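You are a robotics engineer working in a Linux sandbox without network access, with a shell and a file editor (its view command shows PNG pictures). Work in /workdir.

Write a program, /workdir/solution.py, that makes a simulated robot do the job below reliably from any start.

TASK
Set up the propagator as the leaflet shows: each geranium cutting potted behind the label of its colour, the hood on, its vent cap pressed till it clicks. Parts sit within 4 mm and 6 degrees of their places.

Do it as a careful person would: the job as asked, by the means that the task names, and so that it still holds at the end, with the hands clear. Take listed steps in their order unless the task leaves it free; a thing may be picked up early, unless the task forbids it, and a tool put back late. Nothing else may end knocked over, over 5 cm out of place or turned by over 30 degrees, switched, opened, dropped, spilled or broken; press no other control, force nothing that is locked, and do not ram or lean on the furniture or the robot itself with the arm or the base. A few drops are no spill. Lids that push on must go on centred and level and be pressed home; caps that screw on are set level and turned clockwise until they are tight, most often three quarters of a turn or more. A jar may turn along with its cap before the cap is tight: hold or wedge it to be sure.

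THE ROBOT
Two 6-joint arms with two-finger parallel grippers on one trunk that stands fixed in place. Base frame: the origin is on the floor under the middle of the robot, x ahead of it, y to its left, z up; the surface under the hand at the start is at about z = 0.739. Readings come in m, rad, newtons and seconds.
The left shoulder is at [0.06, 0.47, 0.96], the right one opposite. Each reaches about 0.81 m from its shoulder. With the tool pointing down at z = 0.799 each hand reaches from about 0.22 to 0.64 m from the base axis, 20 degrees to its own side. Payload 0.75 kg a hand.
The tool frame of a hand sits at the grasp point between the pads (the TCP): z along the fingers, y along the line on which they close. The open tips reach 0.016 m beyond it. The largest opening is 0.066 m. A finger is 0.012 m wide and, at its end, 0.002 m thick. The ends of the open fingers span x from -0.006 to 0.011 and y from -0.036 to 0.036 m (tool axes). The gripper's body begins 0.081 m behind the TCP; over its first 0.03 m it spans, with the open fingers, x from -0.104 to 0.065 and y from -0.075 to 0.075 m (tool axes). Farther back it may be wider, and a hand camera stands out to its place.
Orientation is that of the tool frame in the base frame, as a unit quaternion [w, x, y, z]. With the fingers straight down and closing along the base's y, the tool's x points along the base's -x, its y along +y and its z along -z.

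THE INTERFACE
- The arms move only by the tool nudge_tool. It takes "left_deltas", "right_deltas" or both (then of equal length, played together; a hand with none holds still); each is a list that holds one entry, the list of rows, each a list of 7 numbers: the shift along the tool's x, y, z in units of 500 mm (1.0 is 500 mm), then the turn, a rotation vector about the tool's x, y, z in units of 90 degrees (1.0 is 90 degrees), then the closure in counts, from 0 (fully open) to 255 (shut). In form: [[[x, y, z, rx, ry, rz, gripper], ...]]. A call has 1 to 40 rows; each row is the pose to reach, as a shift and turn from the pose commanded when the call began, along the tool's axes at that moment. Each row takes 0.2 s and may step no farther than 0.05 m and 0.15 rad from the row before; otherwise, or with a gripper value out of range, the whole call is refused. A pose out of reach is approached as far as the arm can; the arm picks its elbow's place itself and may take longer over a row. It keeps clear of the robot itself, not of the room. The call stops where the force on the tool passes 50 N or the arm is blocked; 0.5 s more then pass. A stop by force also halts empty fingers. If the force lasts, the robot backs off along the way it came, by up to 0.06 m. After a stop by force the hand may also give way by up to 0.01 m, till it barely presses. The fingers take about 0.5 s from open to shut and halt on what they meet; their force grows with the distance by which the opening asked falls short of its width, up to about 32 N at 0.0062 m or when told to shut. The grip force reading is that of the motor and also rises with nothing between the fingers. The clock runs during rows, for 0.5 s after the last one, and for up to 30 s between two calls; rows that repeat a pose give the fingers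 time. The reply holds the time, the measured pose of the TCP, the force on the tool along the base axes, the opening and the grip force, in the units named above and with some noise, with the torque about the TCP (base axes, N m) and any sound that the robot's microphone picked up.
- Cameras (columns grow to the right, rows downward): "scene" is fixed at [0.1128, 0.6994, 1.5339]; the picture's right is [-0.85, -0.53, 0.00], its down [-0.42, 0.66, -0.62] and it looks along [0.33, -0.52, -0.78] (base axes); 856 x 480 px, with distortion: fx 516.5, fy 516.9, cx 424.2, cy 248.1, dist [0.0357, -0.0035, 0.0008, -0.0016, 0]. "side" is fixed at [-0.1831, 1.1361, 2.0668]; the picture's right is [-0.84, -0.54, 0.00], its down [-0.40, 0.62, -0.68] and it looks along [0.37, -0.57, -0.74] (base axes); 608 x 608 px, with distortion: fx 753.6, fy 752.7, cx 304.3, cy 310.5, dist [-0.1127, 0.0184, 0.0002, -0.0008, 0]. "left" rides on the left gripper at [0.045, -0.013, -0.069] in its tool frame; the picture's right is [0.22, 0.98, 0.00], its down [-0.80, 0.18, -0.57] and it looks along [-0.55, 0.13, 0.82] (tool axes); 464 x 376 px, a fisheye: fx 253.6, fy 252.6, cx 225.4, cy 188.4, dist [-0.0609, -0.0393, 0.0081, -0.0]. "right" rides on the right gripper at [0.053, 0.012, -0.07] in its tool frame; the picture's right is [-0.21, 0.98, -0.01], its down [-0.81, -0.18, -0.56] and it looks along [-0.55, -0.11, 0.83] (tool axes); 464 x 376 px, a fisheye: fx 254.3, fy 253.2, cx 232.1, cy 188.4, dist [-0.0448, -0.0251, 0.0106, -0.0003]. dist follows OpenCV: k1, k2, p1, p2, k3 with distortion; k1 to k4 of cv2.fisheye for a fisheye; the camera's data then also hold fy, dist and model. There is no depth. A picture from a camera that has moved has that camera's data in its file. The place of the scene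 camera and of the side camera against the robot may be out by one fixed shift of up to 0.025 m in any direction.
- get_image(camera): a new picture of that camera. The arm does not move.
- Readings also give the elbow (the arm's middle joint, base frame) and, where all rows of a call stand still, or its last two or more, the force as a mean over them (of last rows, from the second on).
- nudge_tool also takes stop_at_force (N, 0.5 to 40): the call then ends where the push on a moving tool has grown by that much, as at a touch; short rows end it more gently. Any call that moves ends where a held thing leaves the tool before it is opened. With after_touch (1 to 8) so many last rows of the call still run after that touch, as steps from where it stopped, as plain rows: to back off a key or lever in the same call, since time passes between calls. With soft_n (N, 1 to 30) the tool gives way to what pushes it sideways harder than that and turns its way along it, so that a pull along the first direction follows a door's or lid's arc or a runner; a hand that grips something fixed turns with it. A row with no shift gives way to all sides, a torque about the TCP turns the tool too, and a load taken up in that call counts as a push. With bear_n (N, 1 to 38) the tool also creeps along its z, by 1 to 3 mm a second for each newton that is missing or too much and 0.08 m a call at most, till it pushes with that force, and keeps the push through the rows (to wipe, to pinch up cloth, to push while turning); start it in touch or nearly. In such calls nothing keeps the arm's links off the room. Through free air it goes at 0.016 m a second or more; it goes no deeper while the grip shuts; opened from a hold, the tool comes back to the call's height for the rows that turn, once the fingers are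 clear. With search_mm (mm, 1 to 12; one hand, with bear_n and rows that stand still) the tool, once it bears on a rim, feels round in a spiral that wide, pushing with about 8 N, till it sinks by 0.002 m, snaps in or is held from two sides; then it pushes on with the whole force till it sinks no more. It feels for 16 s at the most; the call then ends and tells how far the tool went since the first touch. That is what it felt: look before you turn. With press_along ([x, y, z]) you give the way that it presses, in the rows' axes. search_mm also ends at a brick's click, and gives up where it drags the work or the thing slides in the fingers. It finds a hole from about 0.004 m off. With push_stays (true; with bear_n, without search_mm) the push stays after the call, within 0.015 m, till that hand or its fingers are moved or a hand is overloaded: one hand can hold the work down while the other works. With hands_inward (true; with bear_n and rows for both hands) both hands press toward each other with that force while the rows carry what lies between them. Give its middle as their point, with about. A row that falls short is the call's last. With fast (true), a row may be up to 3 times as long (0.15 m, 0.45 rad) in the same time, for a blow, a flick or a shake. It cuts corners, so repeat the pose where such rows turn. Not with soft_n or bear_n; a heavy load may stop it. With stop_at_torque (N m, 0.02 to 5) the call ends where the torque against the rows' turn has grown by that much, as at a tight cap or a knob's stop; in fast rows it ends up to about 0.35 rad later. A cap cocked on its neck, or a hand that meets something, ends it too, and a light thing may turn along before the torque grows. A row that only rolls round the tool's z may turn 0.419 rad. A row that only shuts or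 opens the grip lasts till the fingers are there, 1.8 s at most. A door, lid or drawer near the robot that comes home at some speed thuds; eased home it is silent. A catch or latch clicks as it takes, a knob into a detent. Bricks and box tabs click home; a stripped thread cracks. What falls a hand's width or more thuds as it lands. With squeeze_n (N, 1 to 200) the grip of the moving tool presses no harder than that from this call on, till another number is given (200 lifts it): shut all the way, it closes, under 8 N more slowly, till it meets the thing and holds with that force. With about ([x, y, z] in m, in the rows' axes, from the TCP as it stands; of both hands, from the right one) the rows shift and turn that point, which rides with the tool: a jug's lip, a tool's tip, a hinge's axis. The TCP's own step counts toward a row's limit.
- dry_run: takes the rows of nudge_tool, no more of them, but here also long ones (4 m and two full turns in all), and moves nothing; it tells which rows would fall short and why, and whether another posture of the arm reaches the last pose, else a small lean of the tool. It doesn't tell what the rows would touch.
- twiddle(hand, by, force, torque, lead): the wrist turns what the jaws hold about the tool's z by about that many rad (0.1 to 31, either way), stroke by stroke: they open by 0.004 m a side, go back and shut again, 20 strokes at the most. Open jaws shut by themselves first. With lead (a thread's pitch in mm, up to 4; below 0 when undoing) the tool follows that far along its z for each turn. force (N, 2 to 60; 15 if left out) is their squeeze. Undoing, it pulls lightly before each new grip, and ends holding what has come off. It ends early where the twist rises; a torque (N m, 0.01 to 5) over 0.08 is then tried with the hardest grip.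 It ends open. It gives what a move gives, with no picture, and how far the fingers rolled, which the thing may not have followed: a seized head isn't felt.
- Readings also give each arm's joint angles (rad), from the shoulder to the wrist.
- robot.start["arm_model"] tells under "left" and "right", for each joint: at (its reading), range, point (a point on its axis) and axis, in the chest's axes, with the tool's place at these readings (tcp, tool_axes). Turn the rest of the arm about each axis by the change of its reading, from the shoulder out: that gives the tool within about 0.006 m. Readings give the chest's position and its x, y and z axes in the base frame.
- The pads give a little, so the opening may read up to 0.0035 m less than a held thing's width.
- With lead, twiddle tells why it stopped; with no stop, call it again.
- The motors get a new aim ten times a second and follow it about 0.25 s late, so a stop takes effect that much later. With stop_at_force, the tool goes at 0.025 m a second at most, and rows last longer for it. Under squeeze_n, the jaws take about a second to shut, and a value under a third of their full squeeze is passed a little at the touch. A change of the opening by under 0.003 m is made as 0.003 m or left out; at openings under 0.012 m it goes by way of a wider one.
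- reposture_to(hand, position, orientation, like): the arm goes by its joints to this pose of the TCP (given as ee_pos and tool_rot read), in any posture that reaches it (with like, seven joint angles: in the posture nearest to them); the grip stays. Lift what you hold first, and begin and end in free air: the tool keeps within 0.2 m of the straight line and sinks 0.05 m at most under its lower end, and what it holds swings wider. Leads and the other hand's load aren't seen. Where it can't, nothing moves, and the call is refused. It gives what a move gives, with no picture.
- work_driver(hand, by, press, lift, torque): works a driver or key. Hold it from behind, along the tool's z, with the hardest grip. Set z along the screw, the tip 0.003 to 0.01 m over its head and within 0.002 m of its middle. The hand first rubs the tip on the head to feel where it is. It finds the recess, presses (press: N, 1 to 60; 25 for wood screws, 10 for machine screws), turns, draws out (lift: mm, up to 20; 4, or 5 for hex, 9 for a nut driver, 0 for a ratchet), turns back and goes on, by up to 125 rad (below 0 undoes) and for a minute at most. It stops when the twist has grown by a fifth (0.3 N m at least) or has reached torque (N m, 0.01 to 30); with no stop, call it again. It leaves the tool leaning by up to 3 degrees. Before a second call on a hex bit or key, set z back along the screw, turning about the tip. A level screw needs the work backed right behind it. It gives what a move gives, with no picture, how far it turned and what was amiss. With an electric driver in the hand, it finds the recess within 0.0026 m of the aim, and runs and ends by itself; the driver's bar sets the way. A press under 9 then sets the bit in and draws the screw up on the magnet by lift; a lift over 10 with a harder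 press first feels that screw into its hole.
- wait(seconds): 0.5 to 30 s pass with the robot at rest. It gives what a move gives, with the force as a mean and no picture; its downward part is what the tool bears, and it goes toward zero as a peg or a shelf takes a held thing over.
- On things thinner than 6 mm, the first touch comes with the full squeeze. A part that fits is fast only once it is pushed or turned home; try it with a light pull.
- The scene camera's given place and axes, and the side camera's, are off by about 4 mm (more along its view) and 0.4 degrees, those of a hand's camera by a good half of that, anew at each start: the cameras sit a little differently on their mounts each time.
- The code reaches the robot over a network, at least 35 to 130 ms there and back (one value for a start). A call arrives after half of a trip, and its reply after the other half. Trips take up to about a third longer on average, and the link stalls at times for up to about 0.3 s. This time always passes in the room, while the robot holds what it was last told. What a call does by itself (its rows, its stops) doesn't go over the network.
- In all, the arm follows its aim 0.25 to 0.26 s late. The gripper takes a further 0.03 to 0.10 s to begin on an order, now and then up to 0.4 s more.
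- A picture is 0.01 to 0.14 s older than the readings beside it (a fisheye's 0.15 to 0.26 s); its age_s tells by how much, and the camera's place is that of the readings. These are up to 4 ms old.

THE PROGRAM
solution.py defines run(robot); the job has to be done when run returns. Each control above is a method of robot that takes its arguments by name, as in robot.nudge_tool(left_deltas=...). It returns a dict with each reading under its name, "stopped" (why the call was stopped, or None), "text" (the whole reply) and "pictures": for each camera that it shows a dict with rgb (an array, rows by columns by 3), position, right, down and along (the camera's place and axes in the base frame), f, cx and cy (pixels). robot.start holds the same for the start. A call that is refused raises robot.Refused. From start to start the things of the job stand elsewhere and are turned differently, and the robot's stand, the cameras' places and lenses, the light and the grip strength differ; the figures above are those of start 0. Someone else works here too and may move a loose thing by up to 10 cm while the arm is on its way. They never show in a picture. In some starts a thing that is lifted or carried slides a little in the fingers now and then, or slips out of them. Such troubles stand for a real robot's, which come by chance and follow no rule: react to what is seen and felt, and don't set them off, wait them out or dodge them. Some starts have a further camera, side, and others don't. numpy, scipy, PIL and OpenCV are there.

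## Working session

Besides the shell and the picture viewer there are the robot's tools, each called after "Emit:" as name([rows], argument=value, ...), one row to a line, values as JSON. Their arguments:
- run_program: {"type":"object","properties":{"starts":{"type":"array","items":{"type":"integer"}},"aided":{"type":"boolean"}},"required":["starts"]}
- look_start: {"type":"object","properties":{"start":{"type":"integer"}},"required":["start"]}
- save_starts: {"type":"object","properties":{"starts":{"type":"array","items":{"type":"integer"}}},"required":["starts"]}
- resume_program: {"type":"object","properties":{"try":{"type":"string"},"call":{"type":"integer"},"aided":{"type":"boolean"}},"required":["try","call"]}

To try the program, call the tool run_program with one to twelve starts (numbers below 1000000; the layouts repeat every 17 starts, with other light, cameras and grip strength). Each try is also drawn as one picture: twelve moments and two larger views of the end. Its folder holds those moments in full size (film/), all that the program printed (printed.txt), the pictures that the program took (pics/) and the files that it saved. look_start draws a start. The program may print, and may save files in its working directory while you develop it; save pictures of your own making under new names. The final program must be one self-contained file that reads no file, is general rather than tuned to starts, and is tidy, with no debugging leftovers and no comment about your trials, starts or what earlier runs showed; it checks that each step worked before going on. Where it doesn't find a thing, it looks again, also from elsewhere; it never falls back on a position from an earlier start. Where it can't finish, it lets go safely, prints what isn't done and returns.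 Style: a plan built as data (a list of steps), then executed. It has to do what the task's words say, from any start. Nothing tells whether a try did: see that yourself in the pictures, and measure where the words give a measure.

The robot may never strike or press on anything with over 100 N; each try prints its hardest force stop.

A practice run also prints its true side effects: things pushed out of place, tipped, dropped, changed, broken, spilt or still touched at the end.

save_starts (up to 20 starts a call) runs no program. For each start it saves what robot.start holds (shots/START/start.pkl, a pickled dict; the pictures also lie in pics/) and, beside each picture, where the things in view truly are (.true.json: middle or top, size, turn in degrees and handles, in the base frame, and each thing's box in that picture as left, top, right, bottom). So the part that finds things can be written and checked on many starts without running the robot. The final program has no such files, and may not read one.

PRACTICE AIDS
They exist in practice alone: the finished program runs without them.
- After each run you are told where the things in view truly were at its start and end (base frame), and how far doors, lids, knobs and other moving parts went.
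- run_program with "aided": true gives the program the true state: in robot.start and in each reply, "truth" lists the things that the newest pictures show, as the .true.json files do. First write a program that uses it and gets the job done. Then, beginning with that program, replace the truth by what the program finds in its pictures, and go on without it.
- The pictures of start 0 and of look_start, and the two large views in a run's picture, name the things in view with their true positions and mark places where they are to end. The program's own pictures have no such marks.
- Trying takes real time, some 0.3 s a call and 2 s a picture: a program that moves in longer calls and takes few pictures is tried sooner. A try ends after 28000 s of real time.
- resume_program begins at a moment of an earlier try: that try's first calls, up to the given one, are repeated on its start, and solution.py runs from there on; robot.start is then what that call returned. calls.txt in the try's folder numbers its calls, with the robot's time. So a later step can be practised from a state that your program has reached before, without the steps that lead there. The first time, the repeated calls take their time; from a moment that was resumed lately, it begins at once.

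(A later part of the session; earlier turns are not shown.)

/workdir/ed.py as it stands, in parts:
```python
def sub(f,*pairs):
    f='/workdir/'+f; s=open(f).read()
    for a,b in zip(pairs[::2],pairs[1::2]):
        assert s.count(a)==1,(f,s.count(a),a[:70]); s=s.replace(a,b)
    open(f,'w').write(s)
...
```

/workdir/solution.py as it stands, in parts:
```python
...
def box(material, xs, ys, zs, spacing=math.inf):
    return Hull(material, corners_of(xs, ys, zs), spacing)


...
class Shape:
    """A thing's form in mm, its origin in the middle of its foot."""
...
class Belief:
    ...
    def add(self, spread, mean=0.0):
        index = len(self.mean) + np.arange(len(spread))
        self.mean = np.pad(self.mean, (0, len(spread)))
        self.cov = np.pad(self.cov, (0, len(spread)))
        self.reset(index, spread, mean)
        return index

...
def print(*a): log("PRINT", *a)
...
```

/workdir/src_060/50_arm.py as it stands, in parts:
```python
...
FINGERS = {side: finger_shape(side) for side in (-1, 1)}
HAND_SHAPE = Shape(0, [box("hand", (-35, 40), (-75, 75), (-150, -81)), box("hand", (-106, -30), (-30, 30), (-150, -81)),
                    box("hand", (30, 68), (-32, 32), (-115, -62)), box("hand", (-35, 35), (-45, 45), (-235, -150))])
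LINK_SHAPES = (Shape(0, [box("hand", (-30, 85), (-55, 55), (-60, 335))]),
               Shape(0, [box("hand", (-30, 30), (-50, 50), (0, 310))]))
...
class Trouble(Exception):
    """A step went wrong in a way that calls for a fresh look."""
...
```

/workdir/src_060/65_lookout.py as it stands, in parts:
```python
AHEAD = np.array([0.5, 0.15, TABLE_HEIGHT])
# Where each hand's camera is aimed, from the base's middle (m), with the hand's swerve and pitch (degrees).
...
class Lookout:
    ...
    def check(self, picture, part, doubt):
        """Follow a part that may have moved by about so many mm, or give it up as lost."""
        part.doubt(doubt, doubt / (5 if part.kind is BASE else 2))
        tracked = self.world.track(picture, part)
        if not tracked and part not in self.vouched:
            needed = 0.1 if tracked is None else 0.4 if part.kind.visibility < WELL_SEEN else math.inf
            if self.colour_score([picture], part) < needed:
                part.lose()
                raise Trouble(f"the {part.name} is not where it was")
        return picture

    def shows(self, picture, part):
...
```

View /workdir/runs/060_start240/film.png

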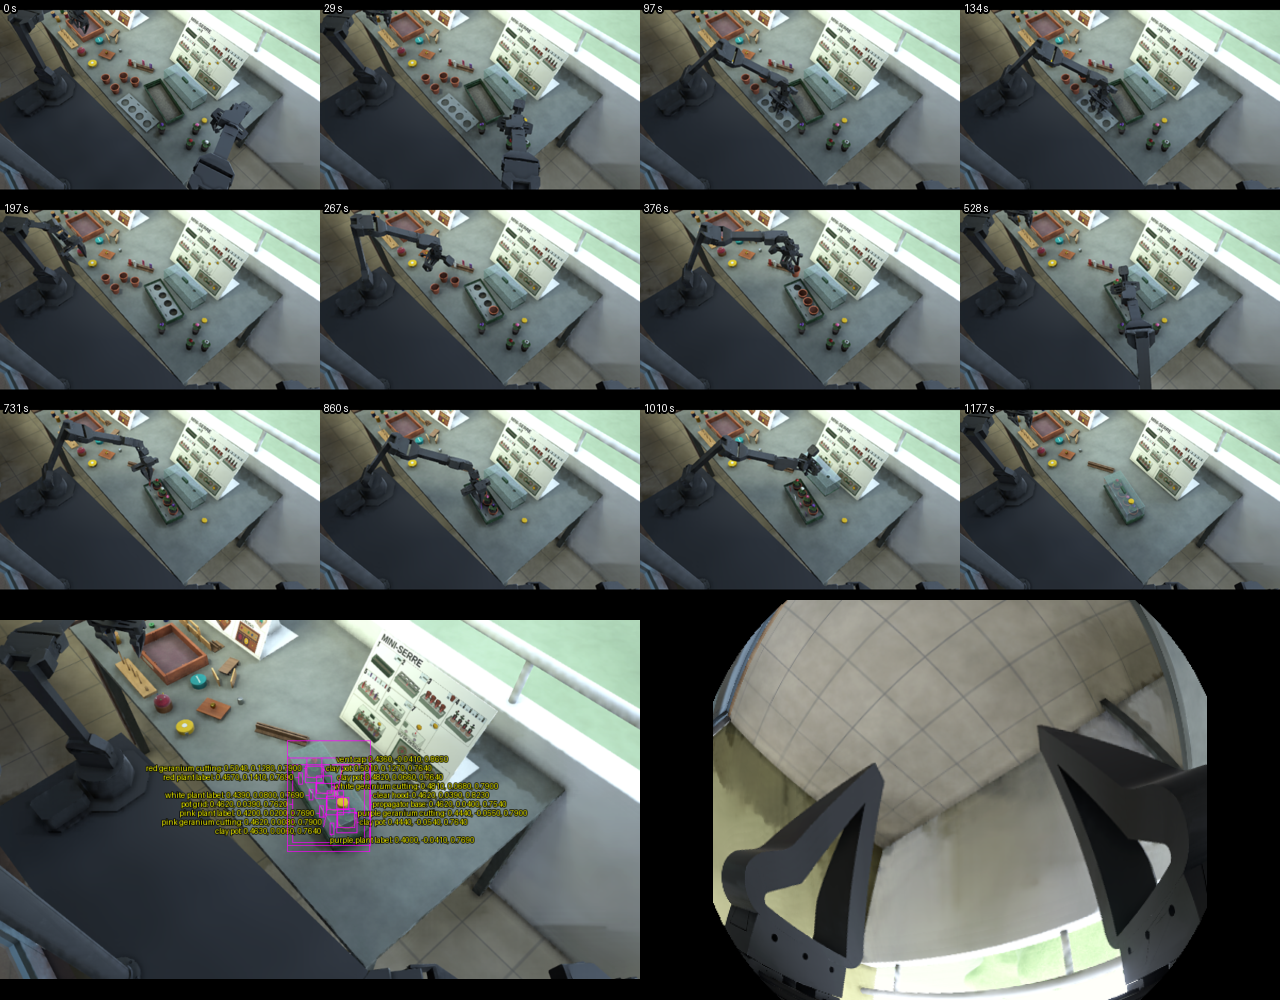

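```bash
cd /workdir && cat > e.py <<'E'
from ed import *
sub('src/50_arm.py',
'''HAND_SHAPE = Shape(0, [box("hand", (-35, 40), (-75, 75), (-150, -81)), box("hand", (-106, -30), (-30, 30), (-150, -81)),
                    box("hand", (30, 68), (-32, 32), (-115, -62)), box("hand", (-35, 35), (-45, 45), (-235, -150))])
''',
'''HAND_SHAPE = Shape(0, [box("hand", (-35, 40), (-75, 75), (-150, -81)), box("hand", (-106, -30), (-30, 30), (-150, -81)),
                       box("hand", (30, 68), (-32, 32), (-115, -62)), box("hand", (-35, 35), (-45, 45), (-235, -150))])
''')
sub('src/65_lookout.py', '''                raise Trouble(f"the {part.name} is not where it was")
        return picture
''', '''                raise Trouble(f"the {part.name} is not where it was")
''',
'''AHEAD = np''', '''# ---------------------------------------------------------------- keeping track of the parts

AHEAD = np''')
E
grep -n "\.check(" src/*.py; python e.py; cat src/*.py > solution.py; cat > lint.py <<'E'
import ast,re,collections
s=open('solution.py').read(); t=ast.parse(s)
words=collections.Counter(re.findall(r'[A-Za-z_]\w*',s))
names=set()
for n in ast.walk(t):
    if isinstance(n,(ast.FunctionDef,ast.ClassDef)): names.add(n.name)
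    if isinstance(n,ast.Name) and isinstance(n.ctx,ast.Store): names.add(n.id)
    if isinstance(n,ast.Attribute) and isinstance(n.ctx,ast.Store): names.add(n.attr)
    if isinstance(n,ast.alias): names.add(n.asname or n.name)
print('once:',[n for n in names if words[n]<2])
loaded={n.attr for n in ast.walk(t) if isinstance(n,ast.Attribute) and isinstance(n.ctx,ast.Load)}
print('attr never read:',{n.attr for n in ast.walk(t) if isinstance(n,ast.Attribute) and isinstance(n.ctx,ast.Store)}-loaded)
for f in ast.walk(t):
    if isinstance(f,ast.FunctionDef):
        st={n.id for n in ast.walk(f) if isinstance(n,ast.Name) and isinstance(n.ctx,ast.Store)}|{a.arg for a in f.args.args}
        ld={n.id for n in ast.walk(f) if isinstance(n,ast.Name) and isinstance(n.ctx,ast.Load)}
        if st-ld-{'_','self'}: print(f.name,st-ld-{'_','self'})
print('long:',[i+1 for i,l in enumerate(s.split('\n')) if len(l)>120], len(s.split('\n')))
print(re.findall(r'.*(?:open\(|pickle|truth|debug|TODO|start \d|trial).*',s))
E
python lint.py
```

```text
src/65_lookout.py:179:                self.check(picture, root, 2)
src/75_worker.py:127:            self.lookout.check(world.picture(arm.side), part, doubt)
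src/75_worker.py:170:            self.lookout.check(picture, target.root(), doubt)
src/75_worker.py:307:        self.lookout.check(world.picture(arm.side), part.root(), 1)
once: ['__post_init__', 'run', '__str__']
attr never read: set()
long: [] 2218
[]
```

```bash
cd /workdir && python -c "import solution" && cp solution.py solution_061.py && rm -rf src_060 && cp -r src src_061
```

```text
(no output)
```

Emit:
run_program(starts=[310,311,312,313,314,315,316,317])

```text
start 310: the simulator could not run this start; take another

start 311: the simulator could not run this start; take another

start 312: the simulator could not run this start; take another

start 313: the simulator could not run this start; take another

start 314: the simulator could not run this start; take another

start 315: the simulator could not run this start; take another

start 316: the simulator could not run this start; take another

start 317: the simulator could not run this start; take another
```

```bash
cd /workdir; df -h /workdir /tmp | cat; du -sh runs; free -g | head -2; ls -d runs/06* ; ls -la runs/061* 2>/dev/null | head -20; ps aux --sort=-%mem | head -5 | cut -c1-160
```

```text
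Filesystem      Size  Used Avail Use% Mounted on
/dev/vda        252G   12G   70G  15% /
/dev/vda        252G   12G   70G  15% /
10G	runs
               total        used        free      shared  buff/cache   available
Mem:               3           0           3           0           0           3
runs/060_start234
runs/060_start235
runs/060_start236
runs/060_start237
runs/060_start238
runs/060_start239
runs/060_start240
runs/060_start241
USER       PID %CPU %MEM    VSZ   RSS TTY      STAT START   TIME COMMAND
root         1  0.5  0.3  67964 15160 ?        S<Ll Jan04   7:05 /process_api --firecracker-init --addr 0.0.0.0:2024 --max-ws-buffer-size 32768 --block-local-co
agent    16616  0.0  0.1   7112  4212 ?        R    21:58   0:00 ps aux --sort=-%mem
agent      448  0.0  0.0   6132  3660 ?        Ss   Jan04   0:01 bash /dev/fd/3
```

Emit:
run_program(starts=[242,243,244,245,246,247,248,249])

```text
start 242: the program ran to its end; ended at 1031 s after 548 calls; force stops 0; side effects: none; picture: runs/062_start242/film.png
truly, at the start (base frame, m): propagator base middle [0.498, 0.326, 0.77], turned -90.0 degrees; pot grid middle [0.343, 0.315, 0.751], turned -80.0 degrees; clay pot middle [0.319, 0.504, 0.773], turned -102.0 degrees; red geranium cutting middle [0.331, -0.015, 0.797], turned -77.0 degrees; red plant label middle [0.506, 0.606, 0.783], turned 116.0 degrees; clay pot middle [0.36, 0.658, 0.773], turned -126.0 degrees; white geranium cutting middle [0.311, 0.111, 0.797], turned -89.0 degrees; white plant label middle [0.476, 0.71, 0.783], turned -66.0 degrees; clay pot middle [0.389, 0.531, 0.773], turned -64.0 degrees; pink geranium cutting middle [0.501, -0.02, 0.797], turned -75.0 degrees; pink plant label middle [0.538,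 0.594, 0.783], turned -59.0 degrees; clay pot middle [0.433, 0.6, 0.773], turned -79.0 degrees; purple geranium cutting middle [0.447, 0.103, 0.797], turned 85.0 degrees; purple plant label middle [0.511, 0.667, 0.783], turned 101.0 degrees; clear hood middle [0.643, 0.279, 0.804], turned -87.0 degrees; vent cap middle [0.623, 0.06, 0.756], turned -81.0 degrees
truly, at the end (base frame, m): propagator base middle [0.503, 0.324, 0.77], turned -92.0 degrees; pot grid middle [0.503, 0.325, 0.779], turned -92.0 degrees; clay pot middle [0.516, 0.357, 0.781], turned -140.0 degrees; red geranium cutting middle [0.521, 0.424, 0.809], turned 47.0 degrees; red plant label middle [0.471, 0.427, 0.786], turned -92.0 degrees; clay pot middle [0.514, 0.29, 0.781], turned -80.0 degrees; white geranium cutting middle [0.517, 0.359, 0.809], turned -102.0 degrees; white plant label middle [0.467, 0.361, 0.786], turned 88.0 degrees; clay pot middle [0.512, 0.222, 0.781], turned -125.0 degrees; pink geranium cutting middle [0.512, 0.289, 0.809], turned 28.0 degrees; pink plant label middle [0.465, 0.291, 0.786], turned -92.0 degrees; clay pot middle [0.519, 0.426, 0.781], turned -62.0 degrees; purple geranium cutting middle [0.511, 0.222, 0.809], turned 57.0 degrees; purple plant label middle [0.463, 0.223, 0.786], turned -92.0 degrees; clear hood middle [0.502, 0.324, 0.844], turned -92.0 degrees; vent cap middle [0.499, 0.235, 0.889], turned -128.0 degrees
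seat white pot: the white pot is not where it was
The propagator is set up.

start 243: the program ran to its end; ended at 940 s after 521 calls; force stops 0; side effects: none; picture: runs/062_start243/film.png
truly, at the start (base frame, m): propagator base middle [0.487, 0.284, 0.768], turned -88.0 degrees; pot grid middle [0.322, 0.308, 0.75], turned -88.0 degrees; clay pot middle [0.279, 0.504, 0.771], turned -72.0 degrees; red geranium cutting middle [0.509, 0.084, 0.794], turned -85.0 degrees; red plant label middle [0.643, 0.616, 0.78], turned -86.0 degrees; clay pot middle [0.261, 0.619, 0.771], turned -59.0 degrees; white geranium cutting middle [0.295, 0.108, 0.794], turned -36.0 degrees; white plant label middle [0.637, 0.559, 0.78], turned -94.0 degrees; clay pot middle [0.438, 0.483, 0.771], turned -105.0 degrees; pink geranium cutting middle [0.333, -0.028, 0.794], turned -130.0 degrees; pink plant label middle [0.637, 0.521, 0.78], turned -81.0 degrees; clay pot middle [0.372, 0.581, 0.771], turned -121.0 degrees; purple geranium cutting middle [0.502, 0.006, 0.794], turned -120.0 degrees; purple plant label middle [0.643, 0.697, 0.78], turned -81.0 degrees; clear hood middle [0.641, 0.293, 0.801], turned -77.0 degrees; vent cap middle [0.58, 0.117, 0.755], turned 37.0 degrees
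truly, at the end (base frame, m): propagator base middle [0.48, 0.289, 0.768], turned -88.0 degrees; pot grid middle [0.48, 0.288, 0.776], turned -88.0 degrees; clay pot middle [0.495, 0.192, 0.778], turned -176.0 degrees; red geranium cutting middle [0.485, 0.386, 0.805], turned -98.0 degrees; red plant label middle [0.443, 0.383, 0.783], turned -88.0 degrees; clay pot middle [0.488, 0.386, 0.778], turned -55.0 degrees; white geranium cutting middle [0.489, 0.321, 0.805], turned -43.0 degrees; white plant label middle [0.445, 0.32, 0.783], turned -88.0 degrees; clay pot middle [0.492, 0.256, 0.778], turned 1.0 degrees; pink geranium cutting middle [0.492, 0.257, 0.805], turned -8.0 degrees; pink plant label middle [0.446, 0.255, 0.783], turned -88.0 degrees; clay pot middle [0.49, 0.321, 0.778], turned -88.0 degrees; purple geranium cutting middle [0.496, 0.193, 0.805], turned -22.0 degrees; purple plant label middle [0.448, 0.19, 0.783], turned 92.0 degrees; clear hood middle [0.479, 0.29, 0.839], turned -88.0 degrees; vent cap middle [0.482, 0.204, 0.881], turned -20.0 degrees
seat hood: the hood is not where it was
The propagator is set up.

start 244: the program ran to its end; ended at 1075 s after 569 calls; force stops 0; side effects: none; picture: runs/062_start244/film.png
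truly, at the start (base frame, m): propagator base middle [0.47, 0.286, 0.759], turned -75.0 degrees; pot grid middle [0.337, 0.275, 0.74], turned 102.0 degrees; clay pot middle [0.337, 0.467, 0.762], turned -82.0 degrees; red geranium cutting middle [0.473, 0.032, 0.786], turned -52.0 degrees; red plant label middle [0.551, 0.569, 0.772], turned 81.0 degrees; clay pot middle [0.301, 0.648, 0.762], turned -80.0 degrees; white geranium cutting middle [0.367, 0.056, 0.786], turned -60.0 degrees; white plant label middle [0.495, 0.483, 0.772], turned -113.0 degrees; clay pot middle [0.423, 0.485, 0.762], turned -82.0 degrees; pink geranium cutting middle [0.378, -0.063, 0.786], turned -99.0 degrees; pink plant label middle [0.535, 0.524, 0.772], turned -98.0 degrees; clay pot middle [0.409, 0.609, 0.762], turned -103.0 degrees; purple geranium cutting middle [0.43, -0.025, 0.786], turned 119.0 degrees; purple plant label middle [0.549, 0.623, 0.772], turned -106.0 degrees; clear hood middle [0.651, 0.224, 0.793], turned -75.0 degrees; vent cap middle [0.566, 0.036, 0.745], turned -113.0 degrees
truly, at the end (base frame, m): propagator base middle [0.463, 0.285, 0.759], turned -77.0 degrees; pot grid middle [0.464, 0.284, 0.768], turned -77.0 degrees; clay pot middle [0.467, 0.32, 0.77], turned -98.0 degrees; red geranium cutting middle [0.454, 0.387, 0.798], turned 145.0 degrees; red plant label middle [0.404, 0.374, 0.775], turned -77.0 degrees; clay pot middle [0.483, 0.255, 0.77], turned -128.0 degrees; white geranium cutting middle [0.467, 0.32, 0.798], turned -57.0 degrees; white plant label middle [0.42, 0.308, 0.775], turned 104.0 degrees; clay pot middle [0.499, 0.189, 0.77], turned -80.0 degrees; pink geranium cutting middle [0.482, 0.257, 0.798], turned -1.0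 degrees; pink plant label middle [0.436, 0.243, 0.775], turned 103.0 degrees; clay pot middle [0.452, 0.385, 0.77], turned -62.0 degrees; purple geranium cutting middle [0.5, 0.187, 0.798], turned -152.0 degrees; purple plant label middle [0.452, 0.178, 0.775], turned 104.0 degrees; clear hood middle [0.462, 0.286, 0.832], turned -77.0 degrees; vent cap middle [0.482, 0.199, 0.876], turned -144.0 degrees
seat pink pot: the left arm was stopped: stopped in row 8 (left hand): the held thing left the tool; the commanded pose is now the measured one
The propagator is set up.

start 245: the program ran to its end; ended at 997 s after 529 calls; force stops 0; side effects: none; picture: runs/062_start245/film.png
truly, at the start (base frame, m): propagator base middle [0.525, 0.184, 0.766], turned -98.0 degrees; pot grid middle [0.37, 0.246, 0.748], turned -95.0 degrees; clay pot middle [0.394, 0.457, 0.769], turned -109.0 degrees; red geranium cutting middle [0.437, -0.033, 0.792], turned -91.0 degrees; red plant label middle [0.623, 0.457, 0.778], turned 99.0 degrees; clay pot middle [0.413, 0.548, 0.769], turned -86.0 degrees; white geranium cutting middle [0.317, -0.089, 0.792], turned -104.0 degrees; white plant label middle [0.652, 0.425, 0.778], turned 103.0 degrees; clay pot middle [0.475, 0.412, 0.769], turned -104.0 degrees; pink geranium cutting middle [0.335, 0.0, 0.792], turned 158.0 degrees; pink plant label middle [0.645, 0.566, 0.778], turned 103.0 degrees; clay pot middle [0.5, 0.526, 0.769], turned -83.0 degrees; purple geranium cutting middle [0.486, -0.103, 0.792], turned -68.0 degrees; purple plant label middle [0.623, 0.508, 0.778], turned 97.0 degrees; clear hood middle [0.676, 0.164, 0.799], turned -104.0 degrees; vent cap middle [0.519, -0.005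, 0.752], turned -93.0 degrees
truly, at the end (base frame, m): propagator base middle [0.534, 0.178, 0.766], turned -97.0 degrees; pot grid middle [0.534, 0.177, 0.774], turned -97.0 degrees; clay pot middle [0.541, 0.144, 0.776], turned 18.0 degrees; red geranium cutting middle [0.559, 0.271, 0.804], turned 21.0 degrees; red plant label middle [0.51, 0.279, 0.781], turned 83.0 degrees; clay pot middle [0.534, 0.08, 0.776], turned -80.0 degrees; white geranium cutting middle [0.551, 0.211, 0.804], turned -126.0 degrees; white plant label middle [0.503, 0.213, 0.781], turned 83.0 degrees; clay pot middle [0.549, 0.209, 0.776], turned -153.0 degrees; pink geranium cutting middle [0.542, 0.143, 0.804], turned 170.0 degrees; pink plant label middle [0.495, 0.15, 0.781], turned 83.0 degrees; clay pot middle [0.557, 0.273, 0.776], turned -165.0 degrees; purple geranium cutting middle [0.536, 0.082, 0.804], turned 0.0 degrees; purple plant label middle [0.487, 0.085, 0.781], turned 83.0 degrees; clear hood middle [0.533, 0.18, 0.837], turned -97.0 degrees; vent cap middle [0.523, 0.094, 0.88], turned -52.0 degrees
The propagator is set up.

start 246: the program ran to its end; ended at 1027 s after 549 calls; force stops 0; side effects: none; picture: runs/062_start246/film.png
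truly, at the start (base frame, m): propagator base middle [0.537, 0.151, 0.762], turned -90.0 degrees; pot grid middle [0.384, 0.166, 0.743], turned -97.0 degrees; clay pot middle [0.356, 0.36, 0.765], turned -90.0 degrees; red geranium cutting middle [0.401, -0.03, 0.788], turned -103.0 degrees; red plant label middle [0.613, 0.432, 0.775], turned 109.0 degrees; clay pot middle [0.425, 0.476, 0.765], turned -78.0 degrees; white geranium cutting middle [0.32, -0.027, 0.788], turned -85.0 degrees; white plant label middle [0.581, 0.517, 0.775], turned -67.0 degrees; clay pot middle [0.457, 0.401, 0.765], turned -93.0 degrees; pink geranium cutting middle [0.478, -0.196, 0.788], turned -89.0 degrees; pink plant label middle [0.584, 0.476, 0.775], turned 113.0 degrees; clay pot middle [0.495, 0.511, 0.765], turned -89.0 degrees; purple geranium cutting middle [0.494, -0.058, 0.788], turned -66.0 degrees; purple plant label middle [0.61, 0.377, 0.775], turned -76.0 degrees; clear hood middle [0.68, 0.169, 0.795], turned -89.0 degrees; vent cap middle [0.533, -0.093, 0.748], turned -109.0 degrees
truly, at the end (base frame, m): propagator base middle [0.538, 0.15, 0.762], turned -92.0 degrees; pot grid middle [0.538, 0.151, 0.77], turned -92.0 degrees; clay pot middle [0.551, 0.182, 0.772], turned -76.0 degrees; red geranium cutting middle [0.55, 0.249, 0.8], turned -85.0 degrees; red plant label middle [0.506, 0.25, 0.777], turned 88.0 degrees; clay pot middle [0.554, 0.248, 0.772], turned -125.0 degrees; white geranium cutting middle [0.551, 0.183, 0.8], turned -83.0 degrees; white plant label middle [0.504, 0.184, 0.777], turned -92.0 degrees; clay pot middle [0.546, 0.052, 0.772], turned 103.0 degrees; pink geranium cutting middle [0.548, 0.118, 0.8], turned -66.0 degrees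; pink plant label middle [0.502, 0.119, 0.777], turned 88.0 degrees; clay pot middle [0.549, 0.117, 0.772], turned -106.0 degrees; purple geranium cutting middle [0.548, 0.051, 0.8], turned -32.0 degrees; purple plant label middle [0.499, 0.053, 0.777], turned -92.0 degrees; clear hood middle [0.537, 0.151, 0.834], turned -92.0 degrees; vent cap middle [0.534, 0.064, 0.877], turned -56.0 degrees
The propagator is set up.

start 247: the program ran to its end; ended at 1066 s after 565 calls; force stops 0; side effects: none; picture: runs/062_start247/film.png
truly, at the start (base frame, m): propagator base middle [0.507, 0.241, 0.755], turned 85.0 degrees; pot grid middle [0.345, 0.245, 0.736], turned -83.0 degrees; clay pot middle [0.319, 0.462, 0.757], turned -67.0 degrees; red geranium cutting middle [0.329, -0.041, 0.781], turned -112.0 degrees; red plant label middle [0.572, 0.559, 0.767], turned -100.0 degrees; clay pot middle [0.324, 0.543, 0.757], turned -119.0 degrees; white geranium cutting middle [0.517, -0.061, 0.781], turned -80.0 degrees; white plant label middle [0.584, 0.592, 0.767], turned 73.0 degrees; clay pot middle [0.41, 0.453, 0.757], turned -68.0 degrees; pink geranium cutting middle [0.373, 0.06, 0.781], turned -72.0 degrees; pink plant label middle [0.547, 0.467, 0.767], turned 67.0 degrees; clay pot middle [0.471, 0.561, 0.757], turned 5.0 degrees; purple geranium cutting middle [0.449, 0.035, 0.781], turned -86.0 degrees; purple plant label middle [0.579, 0.512, 0.767], turned -98.0 degrees; clear hood middle [0.666, 0.295, 0.788], turned -86.0 degrees; vent cap middle [0.576, -0.008, 0.741], turned -74.0 degrees
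truly, at the end (base frame, m): propagator base middle [0.506, 0.241, 0.755], turned 85.0 degrees; pot grid middle [0.506, 0.24, 0.763], turned -95.0 degrees; clay pot middle [0.521, 0.273, 0.765], turned 165.0 degrees; red geranium cutting middle [0.527, 0.335, 0.793], turned 4.0 degrees; red plant label middle [0.479, 0.343, 0.77], turned 85.0 degrees; clay pot middle [0.527, 0.339, 0.765], turned -92.0 degrees; white geranium cutting middle [0.518, 0.275, 0.793], turned -71.0 degrees; white plant label middle [0.472, 0.277, 0.77], turned -95.0 degrees; clay pot middle [0.515, 0.207, 0.765], turned -135.0 degrees; pink geranium cutting middle [0.516, 0.207, 0.793], turned -122.0 degrees; pink plant label middle [0.468, 0.209, 0.77], turned -95.0 degrees; clay pot middle [0.509, 0.14, 0.765], turned -75.0 degrees; purple geranium cutting middle [0.51, 0.139, 0.793], turned -109.0 degrees; purple plant label middle [0.462, 0.144, 0.77], turned 85.0 degrees; clear hood middle [0.505, 0.241, 0.827], turned -95.0 degrees; vent cap middle [0.497, 0.153, 0.871], turned -80.0 degrees
seat purple pot: the purple pot is not where it was
The propagator is set up.

start 248: the program ran to its end; ended at 1038 s after 534 calls; force stops 0; side effects: none; picture: runs/062_start248/film.png
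truly, at the start (base frame, m): propagator base middle [0.55, 0.129, 0.756], turned -97.0 degrees; pot grid middle [0.407, 0.144, 0.737], turned -92.0 degrees; clay pot middle [0.41, 0.353, 0.759], turned -81.0 degrees; red geranium cutting middle [0.5, -0.144, 0.782], turned -102.0 degrees; red plant label middle [0.589, 0.413, 0.768], turned 92.0 degrees; clay pot middle [0.392, 0.48, 0.759], turned -84.0 degrees; white geranium cutting middle [0.363, -0.103, 0.782], turned -72.0 degrees; white plant label middle [0.578, 0.356, 0.768], turned 101.0 degrees; clay pot middle [0.5, 0.374, 0.759], turned -87.0 degrees; pink geranium cutting middle [0.464, -0.091, 0.782], turned -57.0 degrees; pink plant label middle [0.585, 0.509, 0.768], turned 92.0 degrees; clay pot middle [0.515, 0.463, 0.759], turned -105.0 degrees; purple geranium cutting middle [0.418, -0.165, 0.782], turned -74.0 degrees; purple plant label middle [0.596, 0.468, 0.768], turned 94.0 degrees; clear hood middle [0.688, 0.081, 0.789], turned -96.0 degrees; vent cap middle [0.628, -0.131, 0.742], turned -46.0 degrees
truly, at the end (base frame, m): propagator base middle [0.551, 0.131, 0.756], turned -98.0 degrees; pot grid middle [0.552, 0.13, 0.764], turned -98.0 degrees; clay pot middle [0.567, 0.162, 0.766], turned 76.0 degrees; red geranium cutting middle [0.573, 0.228, 0.794], turned -128.0 degrees; red plant label middle [0.53, 0.233, 0.771], turned 82.0 degrees; clay pot middle [0.576, 0.227, 0.766], turned 44.0 degrees; white geranium cutting middle [0.565, 0.16, 0.794], turned 10.0 degrees; white plant label middle [0.521, 0.168, 0.771], turned 83.0 degrees; clay pot middle [0.549, 0.032, 0.766], turned -169.0 degrees; pink geranium cutting middle [0.557, 0.097, 0.794], turned -5.0 degrees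; pink plant label middle [0.512, 0.104, 0.771], turned -98.0 degrees; clay pot middle [0.558, 0.097, 0.766], turned 128.0 degrees; purple geranium cutting middle [0.55, 0.032, 0.794], turned -114.0 degrees; purple plant label middle [0.504, 0.038, 0.771], turned 82.0 degrees; clear hood middle [0.551, 0.13, 0.828], turned -98.0 degrees; vent cap middle [0.539, 0.044, 0.871], turned -11.0 degrees
The propagator is set up.

start 249: the program ran to its end; ended at 902 s after 487 calls; force stops 0; side effects: none; picture: runs/062_start249/film.png
truly, at the start (base frame, m): propagator base middle [0.47, 0.264, 0.767], turned -93.0 degrees; pot grid middle [0.338, 0.278, 0.748], turned -93.0 degrees; clay pot middle [0.327, 0.462, 0.769], turned -95.0 degrees; red geranium cutting middle [0.345, 0.097, 0.792], turned -58.0 degrees; red plant label middle [0.536, 0.499, 0.778], turned 62.0 degrees; clay pot middle [0.379, 0.615, 0.769], turned -52.0 degrees; white geranium cutting middle [0.464, -0.004, 0.792], turned -7.0 degrees; white plant label middle [0.569, 0.632, 0.778], turned -110.0 degrees; clay pot middle [0.446, 0.476, 0.769], turned -101.0 degrees; pink geranium cutting middle [0.345, -0.073, 0.792], turned -54.0 degrees; pink plant label middle [0.536, 0.542, 0.778], turned -110.0 degrees; clay pot middle [0.437, 0.549, 0.769], turned -92.0 degrees; purple geranium cutting middle [0.494, 0.083, 0.792], turned -53.0 degrees; purple plant label middle [0.535, 0.585, 0.778], turned 74.0 degrees; clear hood middle [0.623, 0.299, 0.798], turned -89.0 degrees; vent cap middle [0.64, 0.121, 0.753], turned -86.0 degrees
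truly, at the end (base frame, m): propagator base middle [0.477, 0.257, 0.767], turned -93.0 degrees; pot grid middle [0.477, 0.258, 0.774], turned -94.0 degrees; clay pot middle [0.485, 0.225, 0.776], turned -160.0 degrees; red geranium cutting middle [0.492, 0.353, 0.803], turned -116.0 degrees; red plant label middle [0.448, 0.355, 0.781], turned -94.0 degrees; clay pot middle [0.494, 0.352, 0.776], turned -42.0 degrees; white geranium cutting middle [0.491, 0.287, 0.803], turned 94.0 degrees; white plant label middle [0.444, 0.293, 0.781], turned 86.0 degrees; clay pot middle [0.49, 0.288, 0.776], turned -44.0 degrees; pink geranium cutting middle [0.485, 0.226, 0.803], turned 44.0 degrees; pink plant label middle [0.441, 0.228, 0.781], turned 86.0 degrees; clay pot middle [0.481, 0.162, 0.776], turned -80.0 degrees; purple geranium cutting middle [0.484, 0.163, 0.803], turned -60.0 degrees; purple plant label middle [0.436, 0.165, 0.781], turned -94.0 degrees; clear hood middle [0.477, 0.258, 0.836], turned -94.0 degrees; vent cap middle [0.472, 0.175, 0.877], turned -94.0 degrees
The propagator is set up.
```

```bash
cd /workdir && ls runs/062_start242 && ls runs/062_start242/film && cat runs/062_start242/printed.txt | cut -c1-200 && grep -c . runs/062_start242/calls.txt && tail -3 runs/062_start242/calls.txt | cut -c1-250; grep -h -o "heard[^|]*" runs/062_*/calls.txt | sort | uniq -c
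```

```text
calls.txt
film
film.png
pics
printed.txt
solution.py
00_0s.png
01_26s.png
02_89s.png
03_125s.png
04_182s.png
05_241s.png
06_332s.png
07_463s.png
08_645s.png
09_760s.png
10_895s.png
11_1031s.png
seat white pot: the white pot is not where it was
The propagator is set up.
548
546 1027.2 s nudge_tool
547 1027.3 s get_image
548 1031.3 s nudge_tool
```

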